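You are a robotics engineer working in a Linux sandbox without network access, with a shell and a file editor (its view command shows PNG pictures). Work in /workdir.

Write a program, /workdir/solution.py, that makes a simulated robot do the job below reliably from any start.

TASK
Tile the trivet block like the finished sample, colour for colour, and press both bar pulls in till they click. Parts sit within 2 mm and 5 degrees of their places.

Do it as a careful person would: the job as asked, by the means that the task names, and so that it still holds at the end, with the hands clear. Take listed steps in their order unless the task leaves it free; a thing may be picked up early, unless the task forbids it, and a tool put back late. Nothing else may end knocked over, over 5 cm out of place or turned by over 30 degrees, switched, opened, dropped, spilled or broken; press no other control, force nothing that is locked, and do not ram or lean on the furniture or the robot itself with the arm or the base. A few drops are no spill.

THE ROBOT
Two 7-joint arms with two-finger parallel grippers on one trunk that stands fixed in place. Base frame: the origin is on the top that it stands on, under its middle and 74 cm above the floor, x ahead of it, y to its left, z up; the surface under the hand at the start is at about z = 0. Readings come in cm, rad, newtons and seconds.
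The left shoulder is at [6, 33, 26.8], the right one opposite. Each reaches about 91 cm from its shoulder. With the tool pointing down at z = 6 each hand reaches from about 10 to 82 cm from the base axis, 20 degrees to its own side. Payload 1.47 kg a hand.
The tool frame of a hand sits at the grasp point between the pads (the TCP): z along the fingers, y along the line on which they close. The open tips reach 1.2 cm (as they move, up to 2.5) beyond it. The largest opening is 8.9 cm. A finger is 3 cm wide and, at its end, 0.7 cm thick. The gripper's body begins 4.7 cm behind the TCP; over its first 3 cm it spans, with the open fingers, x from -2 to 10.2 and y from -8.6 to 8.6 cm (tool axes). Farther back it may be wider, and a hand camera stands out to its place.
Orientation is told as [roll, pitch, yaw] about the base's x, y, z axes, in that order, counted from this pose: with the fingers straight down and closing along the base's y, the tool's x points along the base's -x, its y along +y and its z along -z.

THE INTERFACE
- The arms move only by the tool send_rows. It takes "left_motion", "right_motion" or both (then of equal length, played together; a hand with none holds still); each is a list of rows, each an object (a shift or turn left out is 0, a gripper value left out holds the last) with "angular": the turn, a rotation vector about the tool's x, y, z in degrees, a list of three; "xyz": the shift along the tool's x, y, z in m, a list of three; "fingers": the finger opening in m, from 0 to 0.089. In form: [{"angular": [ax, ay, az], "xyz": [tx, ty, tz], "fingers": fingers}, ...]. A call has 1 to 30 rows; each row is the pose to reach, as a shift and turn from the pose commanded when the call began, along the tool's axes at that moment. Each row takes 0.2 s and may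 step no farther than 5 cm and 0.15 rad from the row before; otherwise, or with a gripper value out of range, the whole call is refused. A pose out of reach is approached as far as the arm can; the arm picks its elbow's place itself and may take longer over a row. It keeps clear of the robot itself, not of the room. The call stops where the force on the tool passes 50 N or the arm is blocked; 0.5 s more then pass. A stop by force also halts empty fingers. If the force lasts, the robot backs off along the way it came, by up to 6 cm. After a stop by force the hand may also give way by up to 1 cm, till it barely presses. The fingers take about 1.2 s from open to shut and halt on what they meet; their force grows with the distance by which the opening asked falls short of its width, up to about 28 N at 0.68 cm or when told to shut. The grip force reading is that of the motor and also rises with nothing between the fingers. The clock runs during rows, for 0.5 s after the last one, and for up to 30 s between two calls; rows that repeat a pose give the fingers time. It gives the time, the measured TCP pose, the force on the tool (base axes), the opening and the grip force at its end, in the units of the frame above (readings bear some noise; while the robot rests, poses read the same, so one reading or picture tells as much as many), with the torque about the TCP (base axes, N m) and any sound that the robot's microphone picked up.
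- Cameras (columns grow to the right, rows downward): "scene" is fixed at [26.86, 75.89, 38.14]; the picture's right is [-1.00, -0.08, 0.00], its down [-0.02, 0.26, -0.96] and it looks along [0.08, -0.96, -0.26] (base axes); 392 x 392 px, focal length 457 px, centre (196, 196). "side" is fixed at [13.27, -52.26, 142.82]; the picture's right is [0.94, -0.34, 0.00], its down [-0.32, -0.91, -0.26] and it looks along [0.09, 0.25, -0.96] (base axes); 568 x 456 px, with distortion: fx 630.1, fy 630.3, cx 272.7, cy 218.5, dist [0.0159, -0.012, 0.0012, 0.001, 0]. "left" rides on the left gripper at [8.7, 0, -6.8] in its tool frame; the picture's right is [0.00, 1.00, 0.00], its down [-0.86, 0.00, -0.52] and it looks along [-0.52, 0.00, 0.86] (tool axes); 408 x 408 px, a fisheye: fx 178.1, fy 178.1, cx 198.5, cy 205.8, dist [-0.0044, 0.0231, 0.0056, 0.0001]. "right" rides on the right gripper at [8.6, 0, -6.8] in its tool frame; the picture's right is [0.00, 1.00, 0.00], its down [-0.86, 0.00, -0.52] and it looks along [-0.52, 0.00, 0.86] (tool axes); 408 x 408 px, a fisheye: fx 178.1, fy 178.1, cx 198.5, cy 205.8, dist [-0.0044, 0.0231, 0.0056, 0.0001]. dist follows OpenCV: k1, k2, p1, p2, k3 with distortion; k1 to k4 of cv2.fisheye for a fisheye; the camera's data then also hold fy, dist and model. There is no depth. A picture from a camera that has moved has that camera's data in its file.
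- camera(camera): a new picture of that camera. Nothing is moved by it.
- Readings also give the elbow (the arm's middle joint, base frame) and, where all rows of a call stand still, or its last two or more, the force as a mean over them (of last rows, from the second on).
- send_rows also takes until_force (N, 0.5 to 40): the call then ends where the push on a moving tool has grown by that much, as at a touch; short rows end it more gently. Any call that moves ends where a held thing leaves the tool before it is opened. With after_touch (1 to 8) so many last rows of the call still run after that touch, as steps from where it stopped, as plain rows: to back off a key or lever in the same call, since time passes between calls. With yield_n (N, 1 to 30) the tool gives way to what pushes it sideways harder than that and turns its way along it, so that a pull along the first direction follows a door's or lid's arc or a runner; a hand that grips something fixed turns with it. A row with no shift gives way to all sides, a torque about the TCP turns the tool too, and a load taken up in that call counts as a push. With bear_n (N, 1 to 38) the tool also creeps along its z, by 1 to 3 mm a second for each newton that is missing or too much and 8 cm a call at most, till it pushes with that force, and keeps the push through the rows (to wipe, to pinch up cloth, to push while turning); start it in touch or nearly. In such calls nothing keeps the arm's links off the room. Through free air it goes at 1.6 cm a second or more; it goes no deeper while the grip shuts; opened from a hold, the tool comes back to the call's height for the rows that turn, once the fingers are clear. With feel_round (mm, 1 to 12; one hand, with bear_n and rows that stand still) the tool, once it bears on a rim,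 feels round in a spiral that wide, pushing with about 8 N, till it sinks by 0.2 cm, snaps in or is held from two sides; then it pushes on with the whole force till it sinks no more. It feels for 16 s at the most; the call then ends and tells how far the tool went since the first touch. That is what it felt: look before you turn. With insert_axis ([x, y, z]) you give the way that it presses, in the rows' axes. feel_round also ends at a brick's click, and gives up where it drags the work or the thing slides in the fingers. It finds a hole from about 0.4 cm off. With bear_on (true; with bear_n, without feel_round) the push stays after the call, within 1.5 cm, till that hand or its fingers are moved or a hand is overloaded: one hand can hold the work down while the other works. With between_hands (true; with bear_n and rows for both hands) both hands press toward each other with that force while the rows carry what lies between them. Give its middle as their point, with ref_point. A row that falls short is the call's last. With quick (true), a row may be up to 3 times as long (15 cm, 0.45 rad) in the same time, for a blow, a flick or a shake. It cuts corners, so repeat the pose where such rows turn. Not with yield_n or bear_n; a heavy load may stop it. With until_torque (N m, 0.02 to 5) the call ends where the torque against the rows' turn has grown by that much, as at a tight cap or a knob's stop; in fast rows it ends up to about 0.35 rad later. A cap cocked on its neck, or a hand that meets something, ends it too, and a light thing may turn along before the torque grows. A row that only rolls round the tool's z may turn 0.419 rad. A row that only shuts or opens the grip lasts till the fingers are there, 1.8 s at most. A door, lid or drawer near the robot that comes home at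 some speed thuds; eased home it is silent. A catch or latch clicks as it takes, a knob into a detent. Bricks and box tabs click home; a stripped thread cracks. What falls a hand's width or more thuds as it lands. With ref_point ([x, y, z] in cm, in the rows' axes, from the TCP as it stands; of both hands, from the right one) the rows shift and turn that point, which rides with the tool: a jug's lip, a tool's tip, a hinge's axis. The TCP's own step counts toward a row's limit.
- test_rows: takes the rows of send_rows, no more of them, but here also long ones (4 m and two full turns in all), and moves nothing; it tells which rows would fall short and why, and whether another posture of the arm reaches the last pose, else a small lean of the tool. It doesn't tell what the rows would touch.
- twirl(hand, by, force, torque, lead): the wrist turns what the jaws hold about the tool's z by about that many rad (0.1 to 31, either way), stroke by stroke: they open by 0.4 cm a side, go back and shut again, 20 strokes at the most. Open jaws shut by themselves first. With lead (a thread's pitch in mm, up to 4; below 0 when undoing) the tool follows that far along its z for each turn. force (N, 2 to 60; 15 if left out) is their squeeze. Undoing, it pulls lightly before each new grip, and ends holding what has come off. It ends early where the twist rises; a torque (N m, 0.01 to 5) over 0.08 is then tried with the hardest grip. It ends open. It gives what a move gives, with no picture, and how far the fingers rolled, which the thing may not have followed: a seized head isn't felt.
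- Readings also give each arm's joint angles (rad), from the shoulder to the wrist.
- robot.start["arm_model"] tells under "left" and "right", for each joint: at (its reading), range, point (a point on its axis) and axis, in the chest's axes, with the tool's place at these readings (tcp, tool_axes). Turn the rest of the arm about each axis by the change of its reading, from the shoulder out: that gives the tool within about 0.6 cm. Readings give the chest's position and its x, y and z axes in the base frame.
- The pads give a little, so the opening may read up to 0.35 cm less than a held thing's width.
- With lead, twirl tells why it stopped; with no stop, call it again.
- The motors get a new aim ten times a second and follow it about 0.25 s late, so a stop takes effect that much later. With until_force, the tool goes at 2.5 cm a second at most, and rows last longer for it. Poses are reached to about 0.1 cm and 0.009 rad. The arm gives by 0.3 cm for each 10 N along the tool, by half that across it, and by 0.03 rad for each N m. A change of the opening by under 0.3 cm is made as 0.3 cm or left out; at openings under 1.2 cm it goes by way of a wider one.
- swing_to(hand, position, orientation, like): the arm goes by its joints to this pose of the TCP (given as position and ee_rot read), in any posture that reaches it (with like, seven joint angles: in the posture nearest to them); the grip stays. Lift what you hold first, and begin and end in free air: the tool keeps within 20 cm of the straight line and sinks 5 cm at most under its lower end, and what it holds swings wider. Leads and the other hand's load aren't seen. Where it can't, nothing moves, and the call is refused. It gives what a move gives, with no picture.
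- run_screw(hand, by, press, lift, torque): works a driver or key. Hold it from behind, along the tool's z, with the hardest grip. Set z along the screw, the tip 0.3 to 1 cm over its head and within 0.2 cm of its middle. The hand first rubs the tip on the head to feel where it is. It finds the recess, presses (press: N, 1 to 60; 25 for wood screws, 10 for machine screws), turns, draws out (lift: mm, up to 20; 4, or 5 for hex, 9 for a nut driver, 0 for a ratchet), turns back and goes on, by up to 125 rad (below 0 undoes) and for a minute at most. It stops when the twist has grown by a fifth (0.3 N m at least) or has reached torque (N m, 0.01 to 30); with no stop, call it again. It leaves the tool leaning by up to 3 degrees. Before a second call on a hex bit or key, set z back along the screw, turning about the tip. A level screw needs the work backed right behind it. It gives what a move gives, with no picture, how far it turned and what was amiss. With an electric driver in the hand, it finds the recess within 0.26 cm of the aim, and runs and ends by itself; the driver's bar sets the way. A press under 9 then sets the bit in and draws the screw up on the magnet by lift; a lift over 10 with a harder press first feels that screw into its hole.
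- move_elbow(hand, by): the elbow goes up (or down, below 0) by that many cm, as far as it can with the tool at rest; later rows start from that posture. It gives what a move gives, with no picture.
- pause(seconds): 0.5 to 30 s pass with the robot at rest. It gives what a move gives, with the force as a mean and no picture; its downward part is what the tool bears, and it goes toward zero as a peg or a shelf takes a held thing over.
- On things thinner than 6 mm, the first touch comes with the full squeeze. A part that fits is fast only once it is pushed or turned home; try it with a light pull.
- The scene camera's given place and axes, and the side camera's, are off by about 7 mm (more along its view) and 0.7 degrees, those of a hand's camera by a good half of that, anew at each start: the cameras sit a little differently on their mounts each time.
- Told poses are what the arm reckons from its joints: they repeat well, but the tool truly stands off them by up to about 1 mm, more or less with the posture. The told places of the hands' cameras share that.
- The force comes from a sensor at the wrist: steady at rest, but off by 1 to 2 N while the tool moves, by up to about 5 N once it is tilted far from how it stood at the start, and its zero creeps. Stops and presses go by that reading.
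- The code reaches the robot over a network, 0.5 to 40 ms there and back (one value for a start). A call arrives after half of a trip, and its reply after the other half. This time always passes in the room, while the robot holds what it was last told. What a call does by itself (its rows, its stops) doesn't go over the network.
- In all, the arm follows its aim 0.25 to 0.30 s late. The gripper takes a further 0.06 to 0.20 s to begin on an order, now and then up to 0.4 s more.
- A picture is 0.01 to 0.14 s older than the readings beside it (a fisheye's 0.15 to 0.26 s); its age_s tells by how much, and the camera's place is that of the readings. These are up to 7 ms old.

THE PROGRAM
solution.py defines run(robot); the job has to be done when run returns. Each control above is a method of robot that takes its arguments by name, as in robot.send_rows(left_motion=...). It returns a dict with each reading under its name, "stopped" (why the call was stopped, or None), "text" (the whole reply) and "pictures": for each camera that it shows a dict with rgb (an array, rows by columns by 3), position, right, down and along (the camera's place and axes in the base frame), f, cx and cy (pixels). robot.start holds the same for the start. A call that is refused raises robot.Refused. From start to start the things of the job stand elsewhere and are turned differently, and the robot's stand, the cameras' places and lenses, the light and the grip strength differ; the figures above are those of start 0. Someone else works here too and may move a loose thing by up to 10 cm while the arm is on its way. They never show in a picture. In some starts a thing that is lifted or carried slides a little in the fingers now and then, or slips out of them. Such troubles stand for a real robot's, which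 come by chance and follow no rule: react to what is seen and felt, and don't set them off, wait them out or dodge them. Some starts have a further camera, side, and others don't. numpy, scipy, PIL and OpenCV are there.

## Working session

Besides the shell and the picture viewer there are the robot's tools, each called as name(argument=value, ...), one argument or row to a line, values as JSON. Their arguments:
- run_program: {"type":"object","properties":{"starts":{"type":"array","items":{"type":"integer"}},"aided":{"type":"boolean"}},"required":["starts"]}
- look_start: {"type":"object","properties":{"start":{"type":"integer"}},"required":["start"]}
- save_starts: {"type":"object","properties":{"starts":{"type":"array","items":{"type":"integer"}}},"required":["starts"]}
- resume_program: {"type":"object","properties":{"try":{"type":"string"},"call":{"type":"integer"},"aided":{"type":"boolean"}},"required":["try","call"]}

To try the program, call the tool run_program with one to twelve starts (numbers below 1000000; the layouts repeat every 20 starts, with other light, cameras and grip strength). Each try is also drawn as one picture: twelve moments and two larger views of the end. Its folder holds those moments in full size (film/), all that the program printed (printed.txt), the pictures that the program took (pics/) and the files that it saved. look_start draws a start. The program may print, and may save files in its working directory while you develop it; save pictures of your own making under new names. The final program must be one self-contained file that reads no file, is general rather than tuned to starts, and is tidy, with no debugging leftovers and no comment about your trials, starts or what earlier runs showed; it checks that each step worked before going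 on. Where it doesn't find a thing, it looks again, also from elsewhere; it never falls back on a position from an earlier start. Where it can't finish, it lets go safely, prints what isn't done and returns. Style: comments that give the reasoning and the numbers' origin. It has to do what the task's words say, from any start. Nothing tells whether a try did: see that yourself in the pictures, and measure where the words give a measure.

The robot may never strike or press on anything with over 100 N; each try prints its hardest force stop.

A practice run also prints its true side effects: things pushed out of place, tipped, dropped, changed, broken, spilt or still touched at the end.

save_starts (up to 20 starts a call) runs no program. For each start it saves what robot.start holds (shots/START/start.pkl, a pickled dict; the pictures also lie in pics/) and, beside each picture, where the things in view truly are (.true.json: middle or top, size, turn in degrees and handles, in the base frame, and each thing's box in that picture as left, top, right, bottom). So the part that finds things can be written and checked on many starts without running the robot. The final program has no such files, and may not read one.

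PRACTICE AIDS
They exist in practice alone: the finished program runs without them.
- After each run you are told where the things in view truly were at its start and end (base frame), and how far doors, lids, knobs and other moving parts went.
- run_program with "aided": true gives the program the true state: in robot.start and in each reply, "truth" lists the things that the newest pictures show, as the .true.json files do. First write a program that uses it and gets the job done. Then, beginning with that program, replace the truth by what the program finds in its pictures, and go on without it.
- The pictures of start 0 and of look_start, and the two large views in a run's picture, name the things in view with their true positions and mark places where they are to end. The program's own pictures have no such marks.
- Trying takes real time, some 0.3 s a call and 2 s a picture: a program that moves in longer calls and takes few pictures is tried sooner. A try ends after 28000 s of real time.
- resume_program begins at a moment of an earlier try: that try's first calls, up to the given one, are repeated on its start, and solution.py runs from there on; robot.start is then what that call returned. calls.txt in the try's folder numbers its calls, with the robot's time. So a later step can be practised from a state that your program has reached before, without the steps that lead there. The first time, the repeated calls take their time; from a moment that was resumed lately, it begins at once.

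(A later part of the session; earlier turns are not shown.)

```bash
cd /workdir && cat t2.py dev/e4.py dev/e5.py sheet.py up.py
```

```text
import sys; sys.path.insert(0,'dev')
from edge import *; from sheet import sheet
np.set_printoptions(precision=3,suppress=True,linewidth=150)
L=pickle.load(open('runs/002_start0/log.pkl','rb'))
V=[View(p) for p in L]; mask=hand_mask()
imgs=[p['rgb'][...,0].astype(np.float32)-p['rgb'][...,1] for p in L]
# params: cal6, bx,by,yaw,z, hx,hy (half sizes), holex,holey,holer
x=np.array([0,0,0,0,0,0,0,0,0, 27.5,-22,0,4.4, 8,15,4.8,12.8,0.45,0.])
def model(x):
    bx,by,yaw,z,hx,hy,qx,qy,qr=x[9:18]
    P=[];T=[];N=[];K=[]
    for s in (-1,1):
        for u in np.linspace(-.97,.97,40): P.append([s*hx,u*hy,0]);T.append([0,1,0]);N.append([s,0,0]);K.append(0)
        for u in np.linspace(-.95,.95,24): P.append([u*hx,s*hy,0]);T.append([1,0,0]);N.append([0,s,0]);K.append(0)
        for s2 in (-1,1):
            for a in np.arange(10)*2*np.pi/10:
                P.append([s*qx+qr*np.cos(a),s2*qy+qr*np.sin(a),0]);T.append([-np.sin(a),np.cos(a),0]);N.append([-np.cos(a),-np.sin(a),0]);K.append(1)
    R=Rot.from_euler('z',yaw).as_matrix()
    return np.array(P)@R.T+[bx,by,z],np.array(T)@R.T,np.array(N)@R.T,np.array(K)
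free=np.ones(19,bool); free[6:9]=False
for w in (8,5,3,2,2,2):
    if w==2 and len(sys.argv)>1: free[6:9]=True
    P,T,N,K=model(x); M=[]
    for v,im in zip(V,imgs):
        v.set(x[:9]); uv,n,st=measure(v,im,P,T,N,w,mask)
        ok=(st>10)&((K==1)|(((P-v.c)*N).sum(1)>0.3))
        if w>3: ok&=K==0
        M.append((ok,uv[ok],n[ok]))
    def res(y,split=False):
        xx=x.copy(); xx[free]=y; P=model(xx)[0]
        r=[((v.set(xx[:9]).project(P[ok])-uv)*n).sum(1)+xx[18] for v,(ok,uv,n) in zip(V,M)]
        return r if split else np.concatenate(r+[(xx[13:18]-x[13:18])*(1 if w<5 else 1e3),xx[18:]*(1 if w<5 else 1e3)])
    s=least_squares(res,x[free],loss='soft_l1',f_scale=0.3,x_scale='jac'); x[free]=s.x
    print(w,x,np.median(abs(s.fun)),len(s.fun))
print([round(float(np.median(abs(r))),2) for r in res(s.x,True)])
pickle.dump(x,open('v/cal002.pkl','wb'))
# per view block pose
P0=model(x)[0]
for i,(v,(ok,uv,n)) in enumerate(zip(V,M)):
    def r2(d):
        xx=x.copy(); xx[9:13]+=d
        return ((v.project(model(xx)[0][ok])-uv)*n).sum(1)+x[18]
    s=least_squares(r2,np.zeros(4),loss='soft_l1',f_scale=0.3)
    print(i,L[i]['p'],ok.sum(),s.x*[1,1,57.3,1],np.median(abs(s.fun)).round(2))
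ROWS = [[(3,'g'),(2,'w'),(3,'n')],[(2,'w'),(4,'n'),(2,'g')],[(2,'g'),(2,'n'),(3,'g'),(1,'w')],[(3,'n'),(1,'g'),(4,'w')],[(3,'g'),(3,'w'),(2,'n')]]
STOCK = [(24.5,-46,4,'n'),(30,-44.7,3,'n'),(35.5,-44.7,3,'n'),(41,-44.7,3,'g'),(24.5,-55.4,1,'w'),(30,-54.1,2,'g'),(35.5,-54.1,2,'w'),(41,-54.1,2,'n'),
         (24.5,2,4,'w'),(30,.7,3,'g'),(35.5,.7,3,'w'),(41,.7,3,'g'),(24.5,11.4,1,'g'),(30,10.1,2,'w'),(35.5,10.1,2,'n'),(41,10.1,2,'g')]
NAME = {1:'square tile',2:'short tile',3:'medium tile',4:'long tile'}
def near(truth, x, y, n):
    T = [t for t in truth if t['name'] == NAME[n]]
    return min(T, key=lambda t: math.hypot(t['centre'][0]-x, t['centre'][1]-y)) if T else None
def run(robot):
    try: job(robot)
    finally: dump()
def job(robot):
    B = [t for t in robot.start['truth'] if 'block' in t['name']][0]; bc = np.array(B['centre'][:2]); by = B['yaw'] + 90
    Rb = Rot.from_euler('z', by, degrees=True).as_matrix()[:2, :2]
    def W(x, y): return bc + Rb @ [x - 27.5, y + 22]
    l = Arm(robot, 'left'); l.go([30, 42, 30])
    a = Arm(robot, 'right'); R = ori(-90 + by)
    for p, Q in [([38,-22,24], ori()), ([46,-30,23], ori(0,-25)), ([46,-12,23], ori(0,-25)), ([40,-22,14], ori()), ([33,-22,13], ori()), ([33,-5,18], R), ([30,-28,13], R), ([33,-55,18], R), ([27,-22,16], R), ([24,-22,13], ori(-180)), ([27,-22,13], R)]:
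        a.go(p, Q, hold=1); a.snap('survey')
    stock = list(STOCK)
    def held(tag, n):
        t = near(a.r['truth'], a.p[0], a.p[1], n)
        if t: print('   ', tag, a.r['t'], 'rel', np.round(np.array(t['centre']) - a.p, 2), t['yaw'], t['tilt'], 'op', a.opening, 'gf', a.r['right_grip_force'], 'fz', a.f[2], (a.r['stopped'] or '')[:70], [s for s in a.r['text'].split('\n') if 'heard' in s])
    for r in (0, 2, 4, 1, 3):
        c = 0
        for n, col in ROWS[r]:
            px, py = W(27.5 + (r - 2) * 2.6, -22 + (c + n / 2 - 4) * 2.6); c += n
            s = [s for s in stock if s[2:] == (n, col)][0]; stock.remove(s); s = W(*s[:2])
            print('---', r, n, col, round(px, 2), round(py, 2), 'from', s.round(1))
            if s[1] > -10:
                a.go([s[0], -5, 11], R, g=3.8); e = a.r['right_elbow'][2]; t0 = a.r['t']; q = a.r['right_joint angles']
                if e < 48:
                    a.read(robot.move_elbow(hand='right', by=50 - e)); print('    elbow', e, a.r['right_elbow'], round(a.r['t'] - t0, 1), q, a.r['right_joint angles'], a.p - a.cp)
            a.go([s[0], s[1], 11], R, g=3.8); a.go([s[0], s[1], 7], R); pic = a.snap('hover'); t = near(pic['reply']['truth'], *s, n)
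            if np.linalg.norm(t['centre'][:2] - s) > 1.2:
                print('    MOVED', t); a.go(a.cp + [0, 0, 9]); a.snap('moved'); s = t['centre'][:2]
                if t['centre'][2] > 2: continue
                a.go([s[0], s[1], 11], R); a.go([s[0], s[1], 7], R); a.snap('hover')
            Q = ori((t['yaw'] + 180) % 180 - 180)
            a.go([t['centre'][0], t['centre'][1], 3.95], Q, step=1.5); held('down', n); a.go(g=1.3); held('grip', n); gp = a.p - np.array(t['centre'])
            if a.opening < 2: print('    EMPTY'); a.go([s[0], s[1], 11], R, g=3.8); a.snap('empty'); continue
            a.go([s[0], s[1], 11], R); held('lift', n); q = np.array([px, py + gp[1], 11])
            if a.opening > 2 and not a.r['stopped']: a.go(q, R); held('carry', n)
            if a.opening > 2 and not a.r['stopped']: q[2] = 8.4; a.go(q, R); held('low', n); a.snap('low')
            if a.opening > 2 and not a.r['stopped']:
                q2 = q - (a.p - q) * [1, 1, 0]; q2[2] = 6.7; a.go(q2, R, step=0.15, until_force=3); held('touch z=%.2f' % a.p[2], n)
            else:
                print('    LOST at', a.p); a.snap('lost'); a.go([a.cp[0], a.cp[1], 16], R, g=8.8); pic = a.snap('lost'); print('   ', near(pic['reply']['truth'], a.p[0], a.p[1], n)); continue
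            a.go(g=3.0); a.go([a.cp[0], a.cp[1], 11], R, g=3.8); pic = a.snap('after'); t = near(pic['reply']['truth'], px, py, n)
            print('    RESULT', np.round(np.array(t['centre']) - [px, py, 4.4], 2), t['yaw'], t['tilt'], t['foot_top_z'])
    a.go([34,-22,16], ori(), g=8.8); a.snap('end')
def run(robot):
    a = Arm(robot, 'right'); R = ori(-90); a.tp, a.tR = a.p, a.R
    def st(tag): print(tag, a.p, 'el', a.r['right_elbow'], 'q', a.r['right_joint angles'])
    a.go(); st('start')
    r = robot.test_rows(right_motion=[{'xyz': [0, 0, 0.031]}]); print(r['text'][:600], list(r.keys()))
    for by in (4, 30):
        r = robot.move_elbow(hand='right', by=by); a.read(r); st('elbow'); print([l for l in r['text'].split('\n') if ':' not in l or 'elbow' in l][-2:])
        r = robot.test_rows(right_motion=[{'xyz': [0, 0, 0.031]}]); print(r['text'][:300])
    a.go([24.5, 11.4, 11], R); a.go([24.5, -5, 11], R); st('mid'); a.read(robot.move_elbow(hand='right', by=30)); st('mid up')
    a.go([24.5, 11.4, 11], R); st('left');  a.go([24.5, 11.4, 5], R); st('left low'); a.go([24.5, 11.4, 11], R)
    a.go([22, -28.5, 11], R); st('near'); a.go([22, -28.5, 8], R); st('near low'); a.go([22, -28.5, 11], R)
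    a.go([24.5, 11.4, 11], R); st('left')
import sys,cv2,numpy as np,pickle
def sheet(ims,dst,cols=2,s=2,labels=None):
    out=[]
    for i,im in enumerate(ims):
        im=cv2.resize(im,None,fx=s,fy=s,interpolation=cv2.INTER_CUBIC)
        if labels: cv2.putText(im,str(labels[i]),(4,18),0,0.55,(255,255,0),1,cv2.LINE_AA)
        out.append(im)
    h=max(o.shape[0] for o in out); w=max(o.shape[1] for o in out)
    out=[np.pad(o,((0,h-o.shape[0]),(0,w-o.shape[1]),(0,0))) for o in out]
    while len(out)%cols: out.append(out[0]*0)
    cv2.imwrite(dst,np.vstack([np.hstack(out[j:j+cols]) for j in range(0,len(out),cols)])[...,::-1])
if __name__=='__main__':
    L=pickle.load(open(sys.argv[1],'rb')); idx=[int(x) for x in sys.argv[5:]]
    sheet([L[i]['rgb'][:330] for i in idx],sys.argv[2],int(sys.argv[3]),float(sys.argv[4]),[f"{i} {L[i].get('tag','')}" for i in idx])
import sys, cv2, numpy as np
def up(src,dst,s=3,box=None):
    im=cv2.imread(src)
    if box: im=im[box[1]:box[3],box[0]:box[2]]
    cv2.imwrite(dst,cv2.resize(im,None,fx=s,fy=s,interpolation=cv2.INTER_CUBIC))
if __name__=='__main__':
    a=sys.argv
    up(a[1],a[2],float(a[3]),[int(x) for x in a[4:8]] if len(a)>4 else None)
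```

View /workdir/start0/pics/000_right.png

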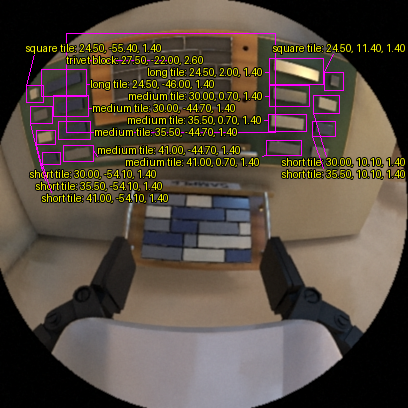

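View /workdir/start0/pics/000_side.png

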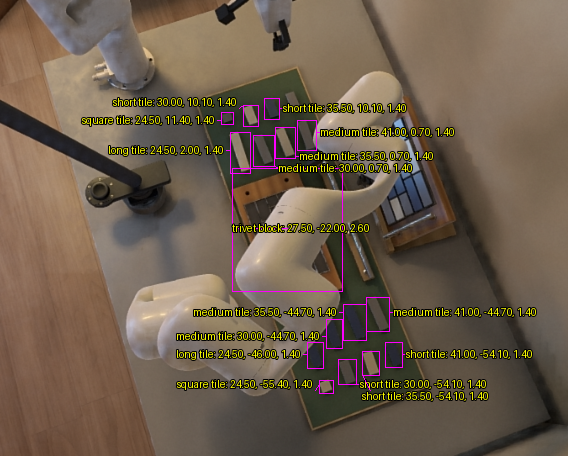

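```bash
cd /workdir && python3 sheet.py runs/005_start1/log.pkl v/a.png 4 1.2 0 1 2 3 4 5 6 7 8 9 10 11 && python3 -c "
import pickle
L=pickle.load(open('runs/005_start1/log.pkl','rb'))
print([(i,p['tag']) for i,p in enumerate(L)])
print(L[0]['reply']['text'])
"
```

```text
[(0, 'survey'), (1, 'survey'), (2, 'survey'), (3, 'survey'), (4, 'survey'), (5, 'survey'), (6, 'survey'), (7, 'survey'), (8, 'survey'), (9, 'survey'), (10, 'survey'), (11, 'hover'), (12, 'low'), (13, 'after'), (14, 'hover'), (15, 'low'), (16, 'after'), (17, 'hover'), (18, 'low'), (19, 'after'), (20, 'hover'), (21, 'low'), (22, 'after'), (23, 'hover'), (24, 'low'), (25, 'after'), (26, 'hover'), (27, 'low'), (28, 'after'), (29, 'hover'), (30, 'low'), (31, 'after'), (32, 'hover'), (33, 'low'), (34, 'after'), (35, 'hover'), (36, 'low'), (37, 'after'), (38, 'hover'), (39, 'low'), (40, 'after'), (41, 'hover'), (42, 'low'), (43, 'after'), (44, 'hover'), (45, 'low'), (46, 'after'), (47, 'hover'), (48, 'moved'), (49, 'hover'), (50, 'low'), (51, 'after'), (52, 'hover'), (53, 'empty'), (54, 'hover'), (55, 'low'), (56, 'after'), (57, 'end')]
taken
```

View /workdir/v/a.png

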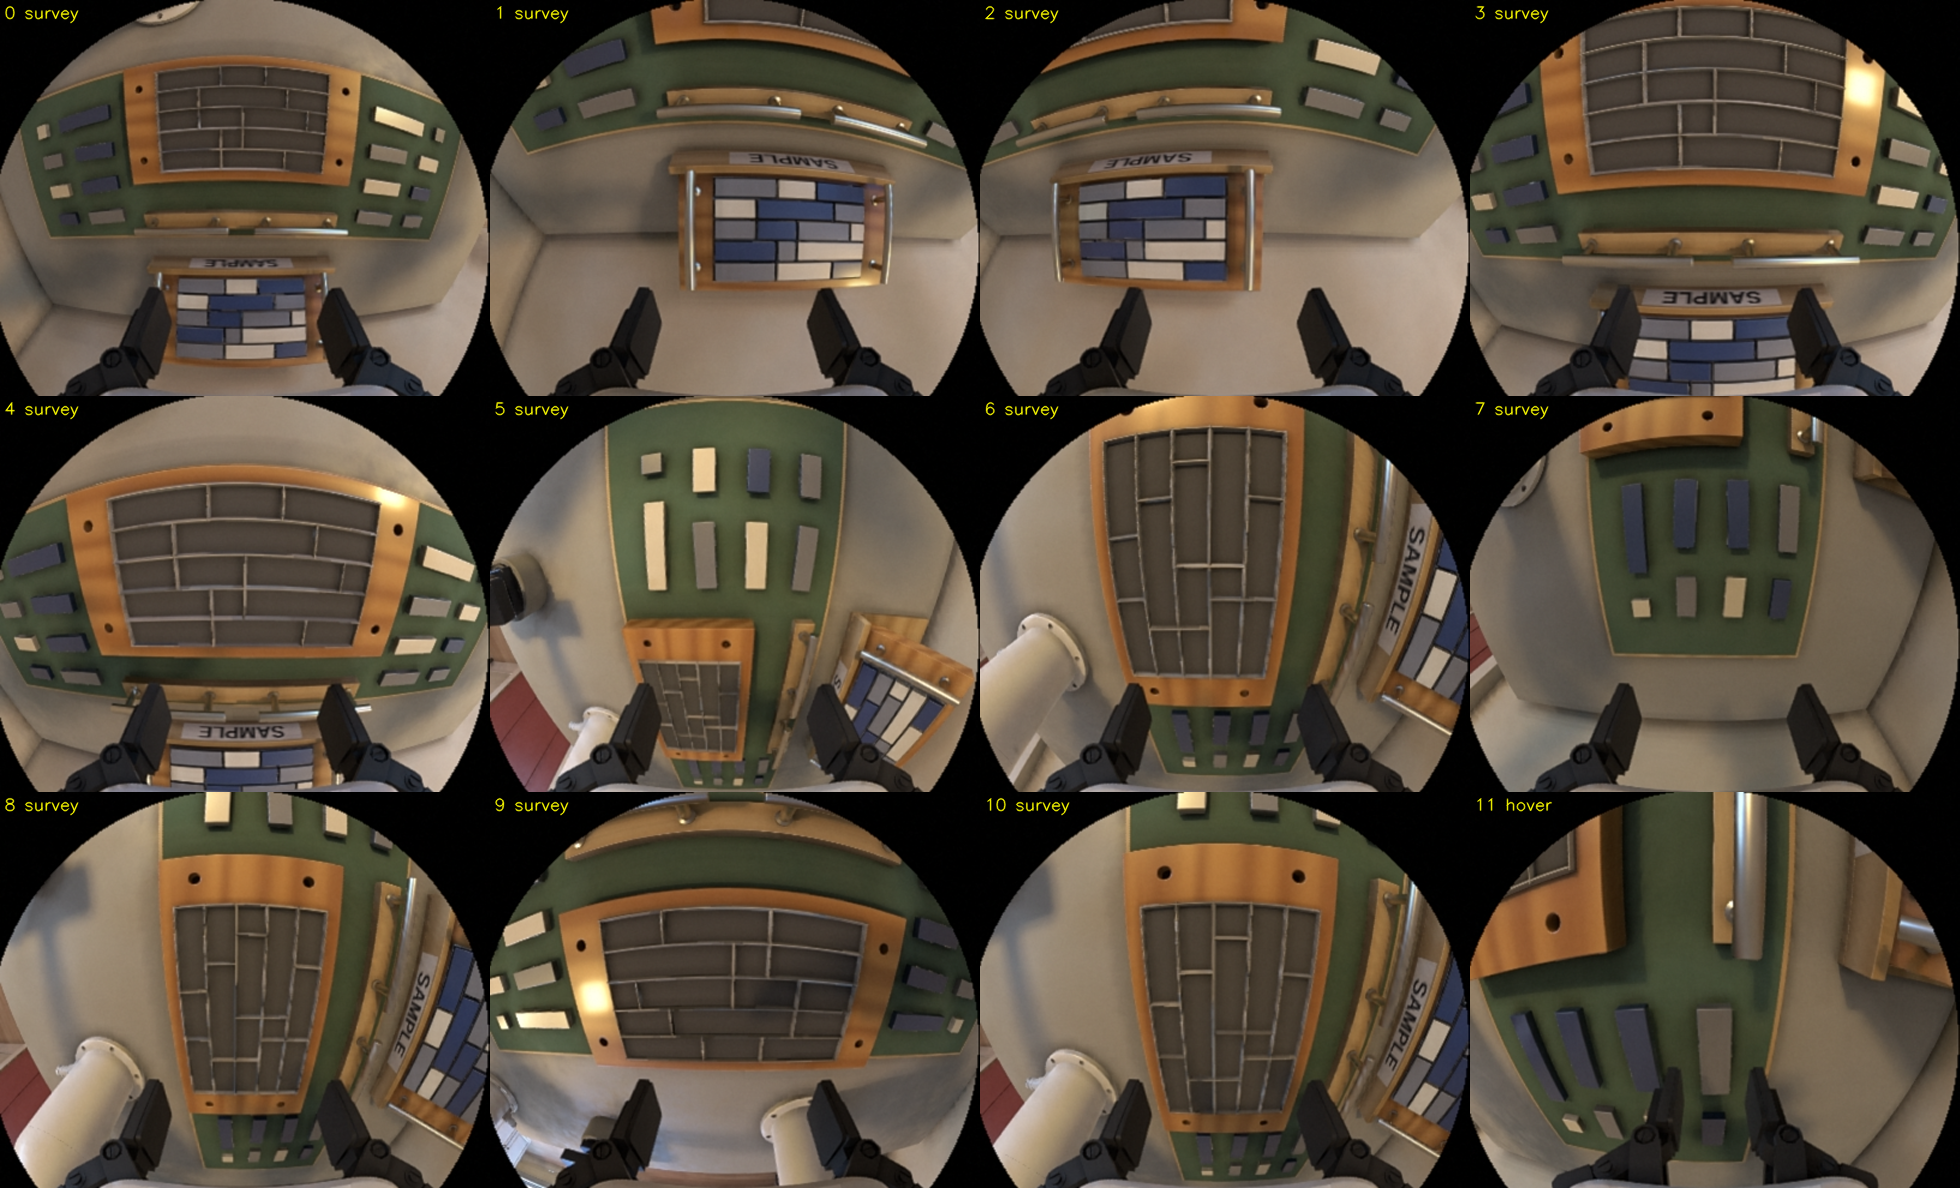

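```bash
cd /workdir && python3 - <<'E'
import pickle,json,glob,numpy as np
for s in range(20):
    f=glob.glob(f'shots/{s}/pics/*right.true.json')
    d=json.load(open(f[0])); 
    T=d if isinstance(d,list) else d.get('things',d)
    b=[t for t in T if 'block' in t['name']]
    st=pickle.load(open(f'shots/{s}/start.pkl','rb'))
    print(s,b[0]['centre'] if b else None,b[0]['yaw'] if b else None,st['right_position'],st['left_position'],list(st['pictures']))
print(b)
E
grep -n -B6 -A2 LOST runs/005_start7/printed.txt | cut -c1-220; grep -c RESULT runs/005_start7/printed.txt; grep -n -B3 MOVED runs/005_start8/printed.txt runs/005_start12/printed.txt| cut -c1-200
```

```text
0 [27.5, -22.0, 2.6] -90.0 [43.03, -17.07, 29.05] [36.8, 13.35, 32.65] ['scene', 'right', 'left', 'side']
1 [27.5, -22.0, 2.6] -90.0 [42.86, -17.39, 28.77] [46.13, 23.97, 32.36] ['scene', 'right', 'left', 'side']
2 [27.0, -20.1, 2.6] -90.0 [42.85, -17.5, 26.0] [36.07, 15.27, 32.14] ['scene', 'right', 'left', 'side']
3 [27.3, -20.9, 2.6] -90.0 [37.06, -12.81, 36.05] [43.59, 15.59, 28.85] ['scene', 'right', 'left', 'side']
4 [27.5, -22.0, 2.6] -90.0 [41.08, -21.29, 26.45] [45.5, 23.01, 30.88] ['scene', 'right', 'left', 'side']
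5 [27.5, -22.0, 2.6] -90.0 [35.8, -15.87, 36.32] [36.48, 14.12, 35.69] ['scene', 'right', 'left', 'side']
6 [27.5, -22.0, 2.6] -90.0 [41.02, -21.41, 29.55] [43.65, 15.4, 25.82] ['scene', 'right', 'left', 'side']
7 [27.5, -22.0, 2.6] -90.0 [36.19, -15.06, 35.03] [42.37, 18.54, 29.7] ['scene', 'right', 'left', 'side']
8 [27.1, -20.3, 2.6] -89.0 [44.45, -12.93, 28.19] [41.45, 20.51, 27.75] ['scene', 'right', 'left', 'side']
9 [27.5, -22.0, 2.6] -90.0 [34.63, -18.36, 34.97] [44.36, 22.77, 30.72] ['scene', 'right', 'left', 'side']
10 [27.5, -22.0, 2.6] -90.0 [36.69, -13.75, 34.06] [37.55, 11.12, 34.89] ['scene', 'right', 'left', 'side']
11 [27.2, -20.7, 2.6] -90.0 [43.79, -15.01, 28.1] [36.66, 13.66, 34.1] ['scene', 'right', 'left', 'side']
12 [27.1, -20.8, 2.6] -90.0 [36.3, -14.54, 33.72] [42.15, 19.09, 30.12] ['scene', 'right', 'left', 'side']
13 [27.5, -22.0, 2.6] -90.0 [43.8, -15.01, 29.92] [42.2, 19.01, 29.16] ['scene', 'right', 'left', 'side']
14 [27.5, -22.0, 2.6] -90.0 [42.07, -19.18, 28.25] [36.13, 14.97, 35.83] ['scene', 'right', 'left', 'side']
15 [27.7, -20.6, 2.6] -91.0 [41.85, -19.69, 29.27] [36.04, 15.42, 31.57] ['scene', 'right', 'left', 'side']
16 [26.8, -20.7, 2.6] -90.0 [37.29, -11.95, 31.88] [35.78, 15.88, 35.22] ['scene', 'right', 'left', 'side']
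17 [27.5, -22.0, 2.6] -90.0 [41.78, -19.88, 29.09] [36.69, 13.5, 30.38] ['scene', 'right', 'left', 'side']
18 [27.5, -22.0, 2.6] -90.0 [43.57, -15.67, 29.27] [43.17, 16.67, 29.81] ['scene', 'right', 'left', 'side']
19 [27.5, -22.0, 2.6] -90.0 [43.94, -14.66, 28.4] [37.54, 11.17, 31.92] ['scene', 'right', 'left', 'side']
[{'name': 'trivet block', 'centre': [27.5, -22.0, 2.6], 'size': [30.0, 16.0, 3.5], 'yaw': -90.0, 'tilt': 0, 'foot_top_z': [0.9, 4.4], 'box': [47, 23, 261, 131]}]
24-    RESULT [0. 0. 0.] -90.0 0 [3.9, 4.9]
25---- 2 2 g 27.5 -29.8 from [ 30.  -54.1]
26-    down 76.8 rel [ 0.04 -0.09 -2.52] -91.0 0 op 3.79 gf 0.0 fz -0.2  []
27-    grip 78.2 rel [ 0.04 -0.09 -2.53] -91.0 0 op 2.2 gf 22.2 fz -0.1  []
28-    lift 79.2 rel [ 0.04 -0.09 -2.6 ] -90.0 0 op 2.2 gf 22.0 fz 0.3  []
29-    carry 81.1 rel [ 1.15 -5.95 -6.62] -138.0 0 op 1.32 gf 0.0 fz 0.2 stopped in row 7 (right hand): the held thing left the tool; the comma []
30:    LOST at [ 27.45 -29.75  11.02]
31-    {'name': 'short tile', 'centre': [28.6, -35.7, 4.4], 'size': [4.8, 2.2, 1.0], 'yaw': -138.0, 'tilt': 0, 'foot_top_z': [3.9, 4.9]}
32---- 2 2 n 27.5 -24.6 from [ 41.  -54.1]
13
runs/005_start8/printed.txt-89-    touch z=7.41 200.1 rel [ 0.02  0.03 -2.51] -89.0 1 op 2.2 gf 27.3 fz 1.0 stopped in row 9 (right hand): the force on the tool changed by as muc []
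runs/005_start8/printed.txt-90-    RESULT [-0.14 -0.06  0.  ] -89.0 0 [3.9, 4.9]
runs/005_start8/printed.txt-91---- 1 4 n 24.5 -20.35 from [ 24.5 -44.3]
runs/005_start8/printed.txt:92:    MOVED {'name': 'long tile', 'centre': [26.3, -50.7, 1.4], 'size': [10.0, 2.2, 1.0], 'yaw': -89.0, 'tilt': 0, 'foot_top_z': [0.9, 1.9]}
--
runs/005_start8/printed.txt-99-    RESULT [-0.    0.05  0.  ] -90.0 0 [3.9, 4.9]
runs/005_start8/printed.txt-100---- 1 2 g 24.36 -12.55 from [40. 12.]
runs/005_start8/printed.txt-101-    elbow 47.03 [23.11, -40.78, 49.89] 1.0 [2.429, -0.806, -1.604, 2.239, -0.939, 1.108, -0.23] [2.433, -0.649, -1.655, 2.26, -0.803, 0.995, -0.318] [0.03227836 0.05   
runs/005_start8/printed.txt:102:    MOVED {'name': 'short tile', 'centre': [32.2, -12.4, 4.4], 'size': [4.8, 2.2, 1.0], 'yaw': -89.0, 'tilt': 0, 'foot_top_z': [3.9, 4.9]}
--
runs/005_start12/printed.txt-40-    RESULT [0. 0. 0.] -90.0 0 [3.9, 4.9]
runs/005_start12/printed.txt-41---- 2 3 g 27.1 -16.9 from [29.6  1.9]
runs/005_start12/printed.txt-42-    elbow 44.99 [21.7, -43.91, 49.6] 1.0 [2.339, -0.934, -1.381, 2.491, -1.028, 1.183, 0.07] [2.265, -0.717, -1.361, 2.519, -0.867, 1.011, -0.045] [-0.1   0.08 -0.03]
runs/005_start12/printed.txt:43:    MOVED {'name': 'medium tile', 'centre': [28.2, -0.4, 1.4], 'size': [7.4, 2.2, 1.0], 'yaw': -89.0, 'tilt': 0, 'foot_top_z': [0.9, 1.9]}
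--
runs/005_start12/printed.txt-98-    touch z=7.84 216.4 rel [ 0.04  0.15 -2.54] -90.0 0 op 2.2 gf 22.0 fz 0.6 stopped in row 6 (right hand): the force on the tool changed by as muc []
runs/005_start12/printed.txt-99-    RESULT [0. 0. 0.] -89.0 0 [3.9, 4.9]
runs/005_start12/printed.txt-100---- 1 2 g 24.5 -13.0 from [40.6 11.3]
runs/005_start12/printed.txt:101:    MOVED {'name': 'short tile', 'centre': [32.3, -12.9, 4.4], 'size': [4.8, 2.2, 1.0], 'yaw': -90.0, 'tilt': 0, 'foot_top_z': [3.9, 4.9]}
```

```bash
cd /workdir && python3 sheet.py runs/005_start2/log.pkl v/a.png 3 1.6 12 13 18 21 30 45
```

```text
(no output)
```

View /workdir/v/a.png

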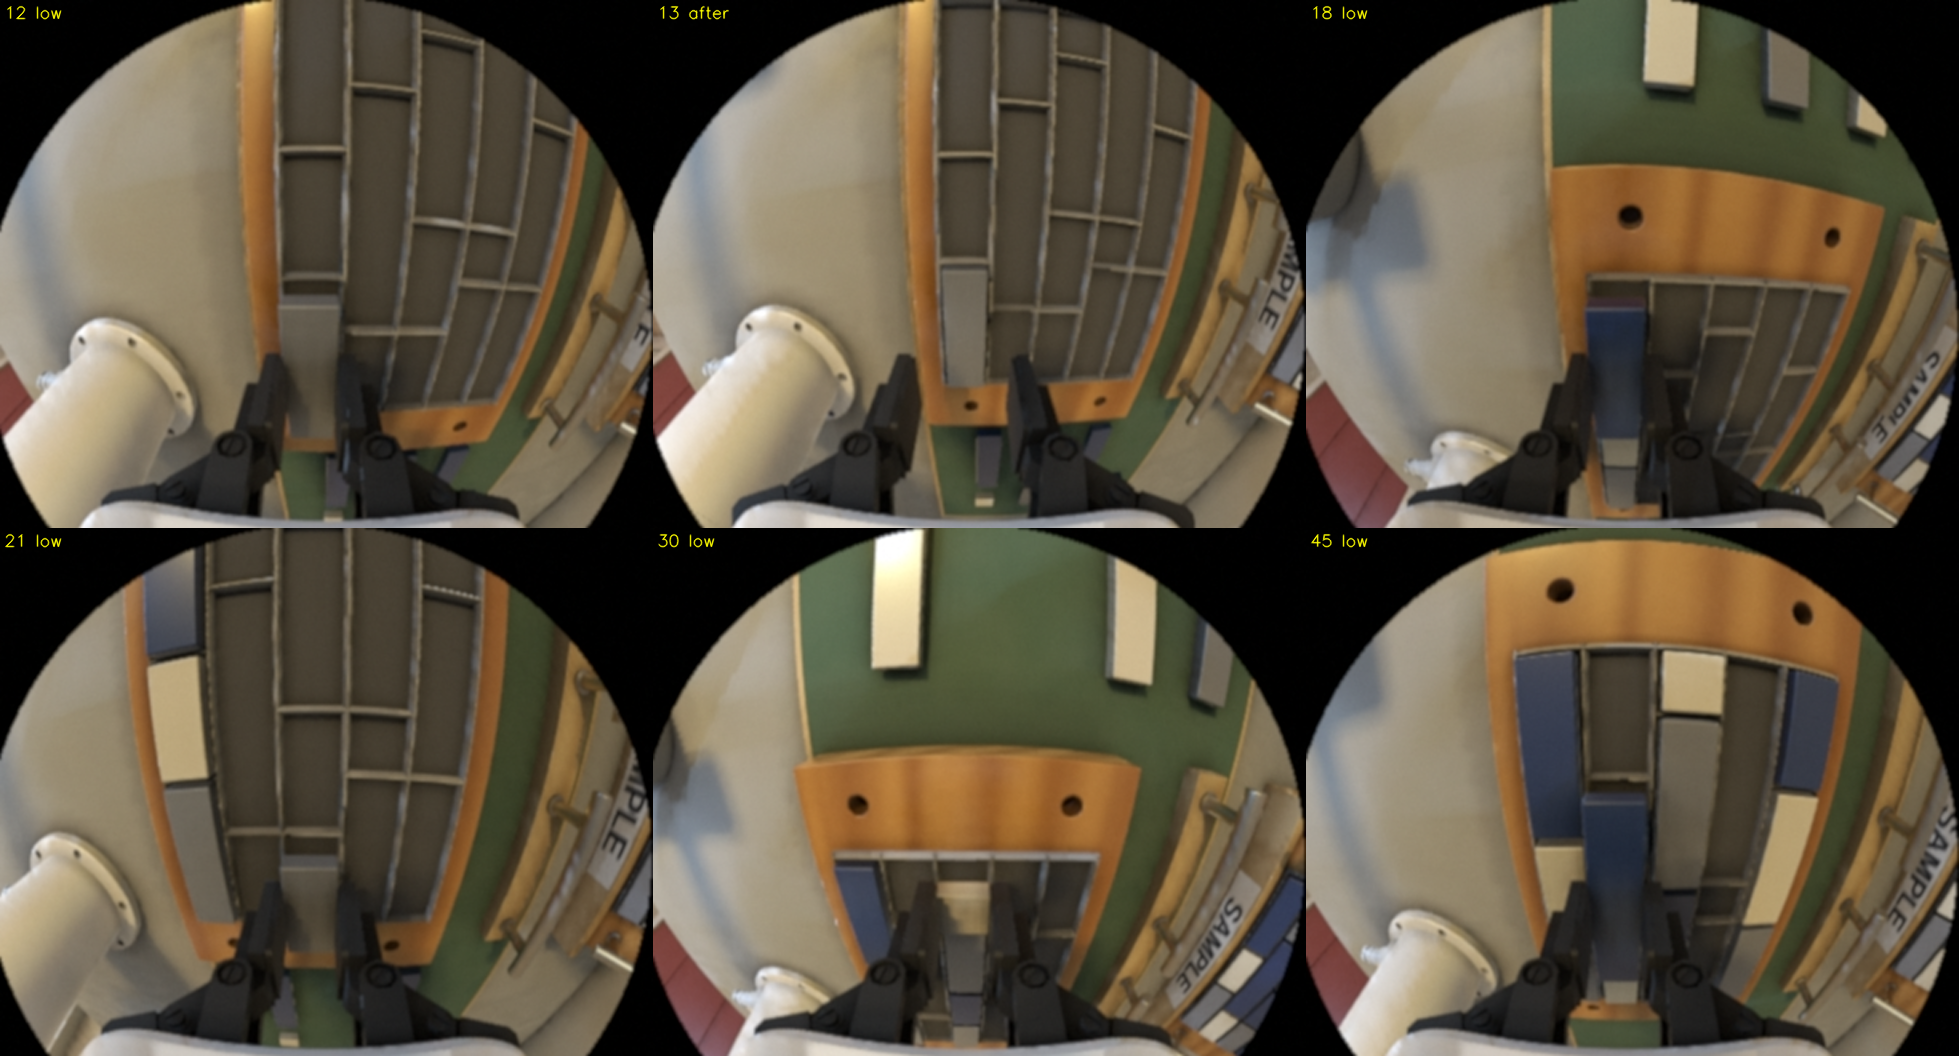

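```bash
cd /workdir && python3 -c "
import pickle,numpy as np
from scipy.spatial.transform import Rotation as Rot
L=pickle.load(open('runs/003_start0/log.pkl','rb'))
for i,p in enumerate(L[15:],15): print(i,p['tag'],p['cam'],p['p'],Rot.from_matrix(p['R']@np.diag([-1,1,-1])).as_euler('xyz',degrees=True).round(0),p['opening'])
" && python3 sheet.py runs/003_start0/log.pkl v/a.png 3 1.5 15 16 18 20 22 26
```

```text
15 pull hover right [ 42.   -30.43  11.95] [  0.  -0. -90.] 3.2
16 pull down right [ 41.95 -30.45   7.07] [  0.   0. -90.] 3.2
17 pull shut right [ 41.95 -30.45   7.06] [  0.   0. -90.] 1.16
18 pull lifted right [ 41.93 -30.45  11.96] [  0.   0. -90.] 1.16
19 scene scene [ 41.93 -30.45  11.96] [  0.   0. -90.] 1.16
20 pull over right [ 27.44 -34.83  12.92] [ 0. -0. -0.] 1.16
21 scene scene [ 27.44 -34.83  12.92] [ 0. -0. -0.] 1.16
22 pull low right [ 27.53 -34.88  10.82] [0. 0. 0.] 1.16
23 pull touch right [ 27.47 -34.92   8.78] [0. 0. 0.] 1.16
24 bear15 right [ 27.45 -34.92   8.67] [0. 0. 0.] 1.16
25 bear35 right [ 27.89 -34.91   6.6 ] [ 0. -0.  0.] 1.12
26 end right [ 27.45 -34.88  10.66] [ 0. -0.  0.] 3.2
27 scene scene [ 27.45 -34.88  10.66] [ 0. -0.  0.] 3.2
```

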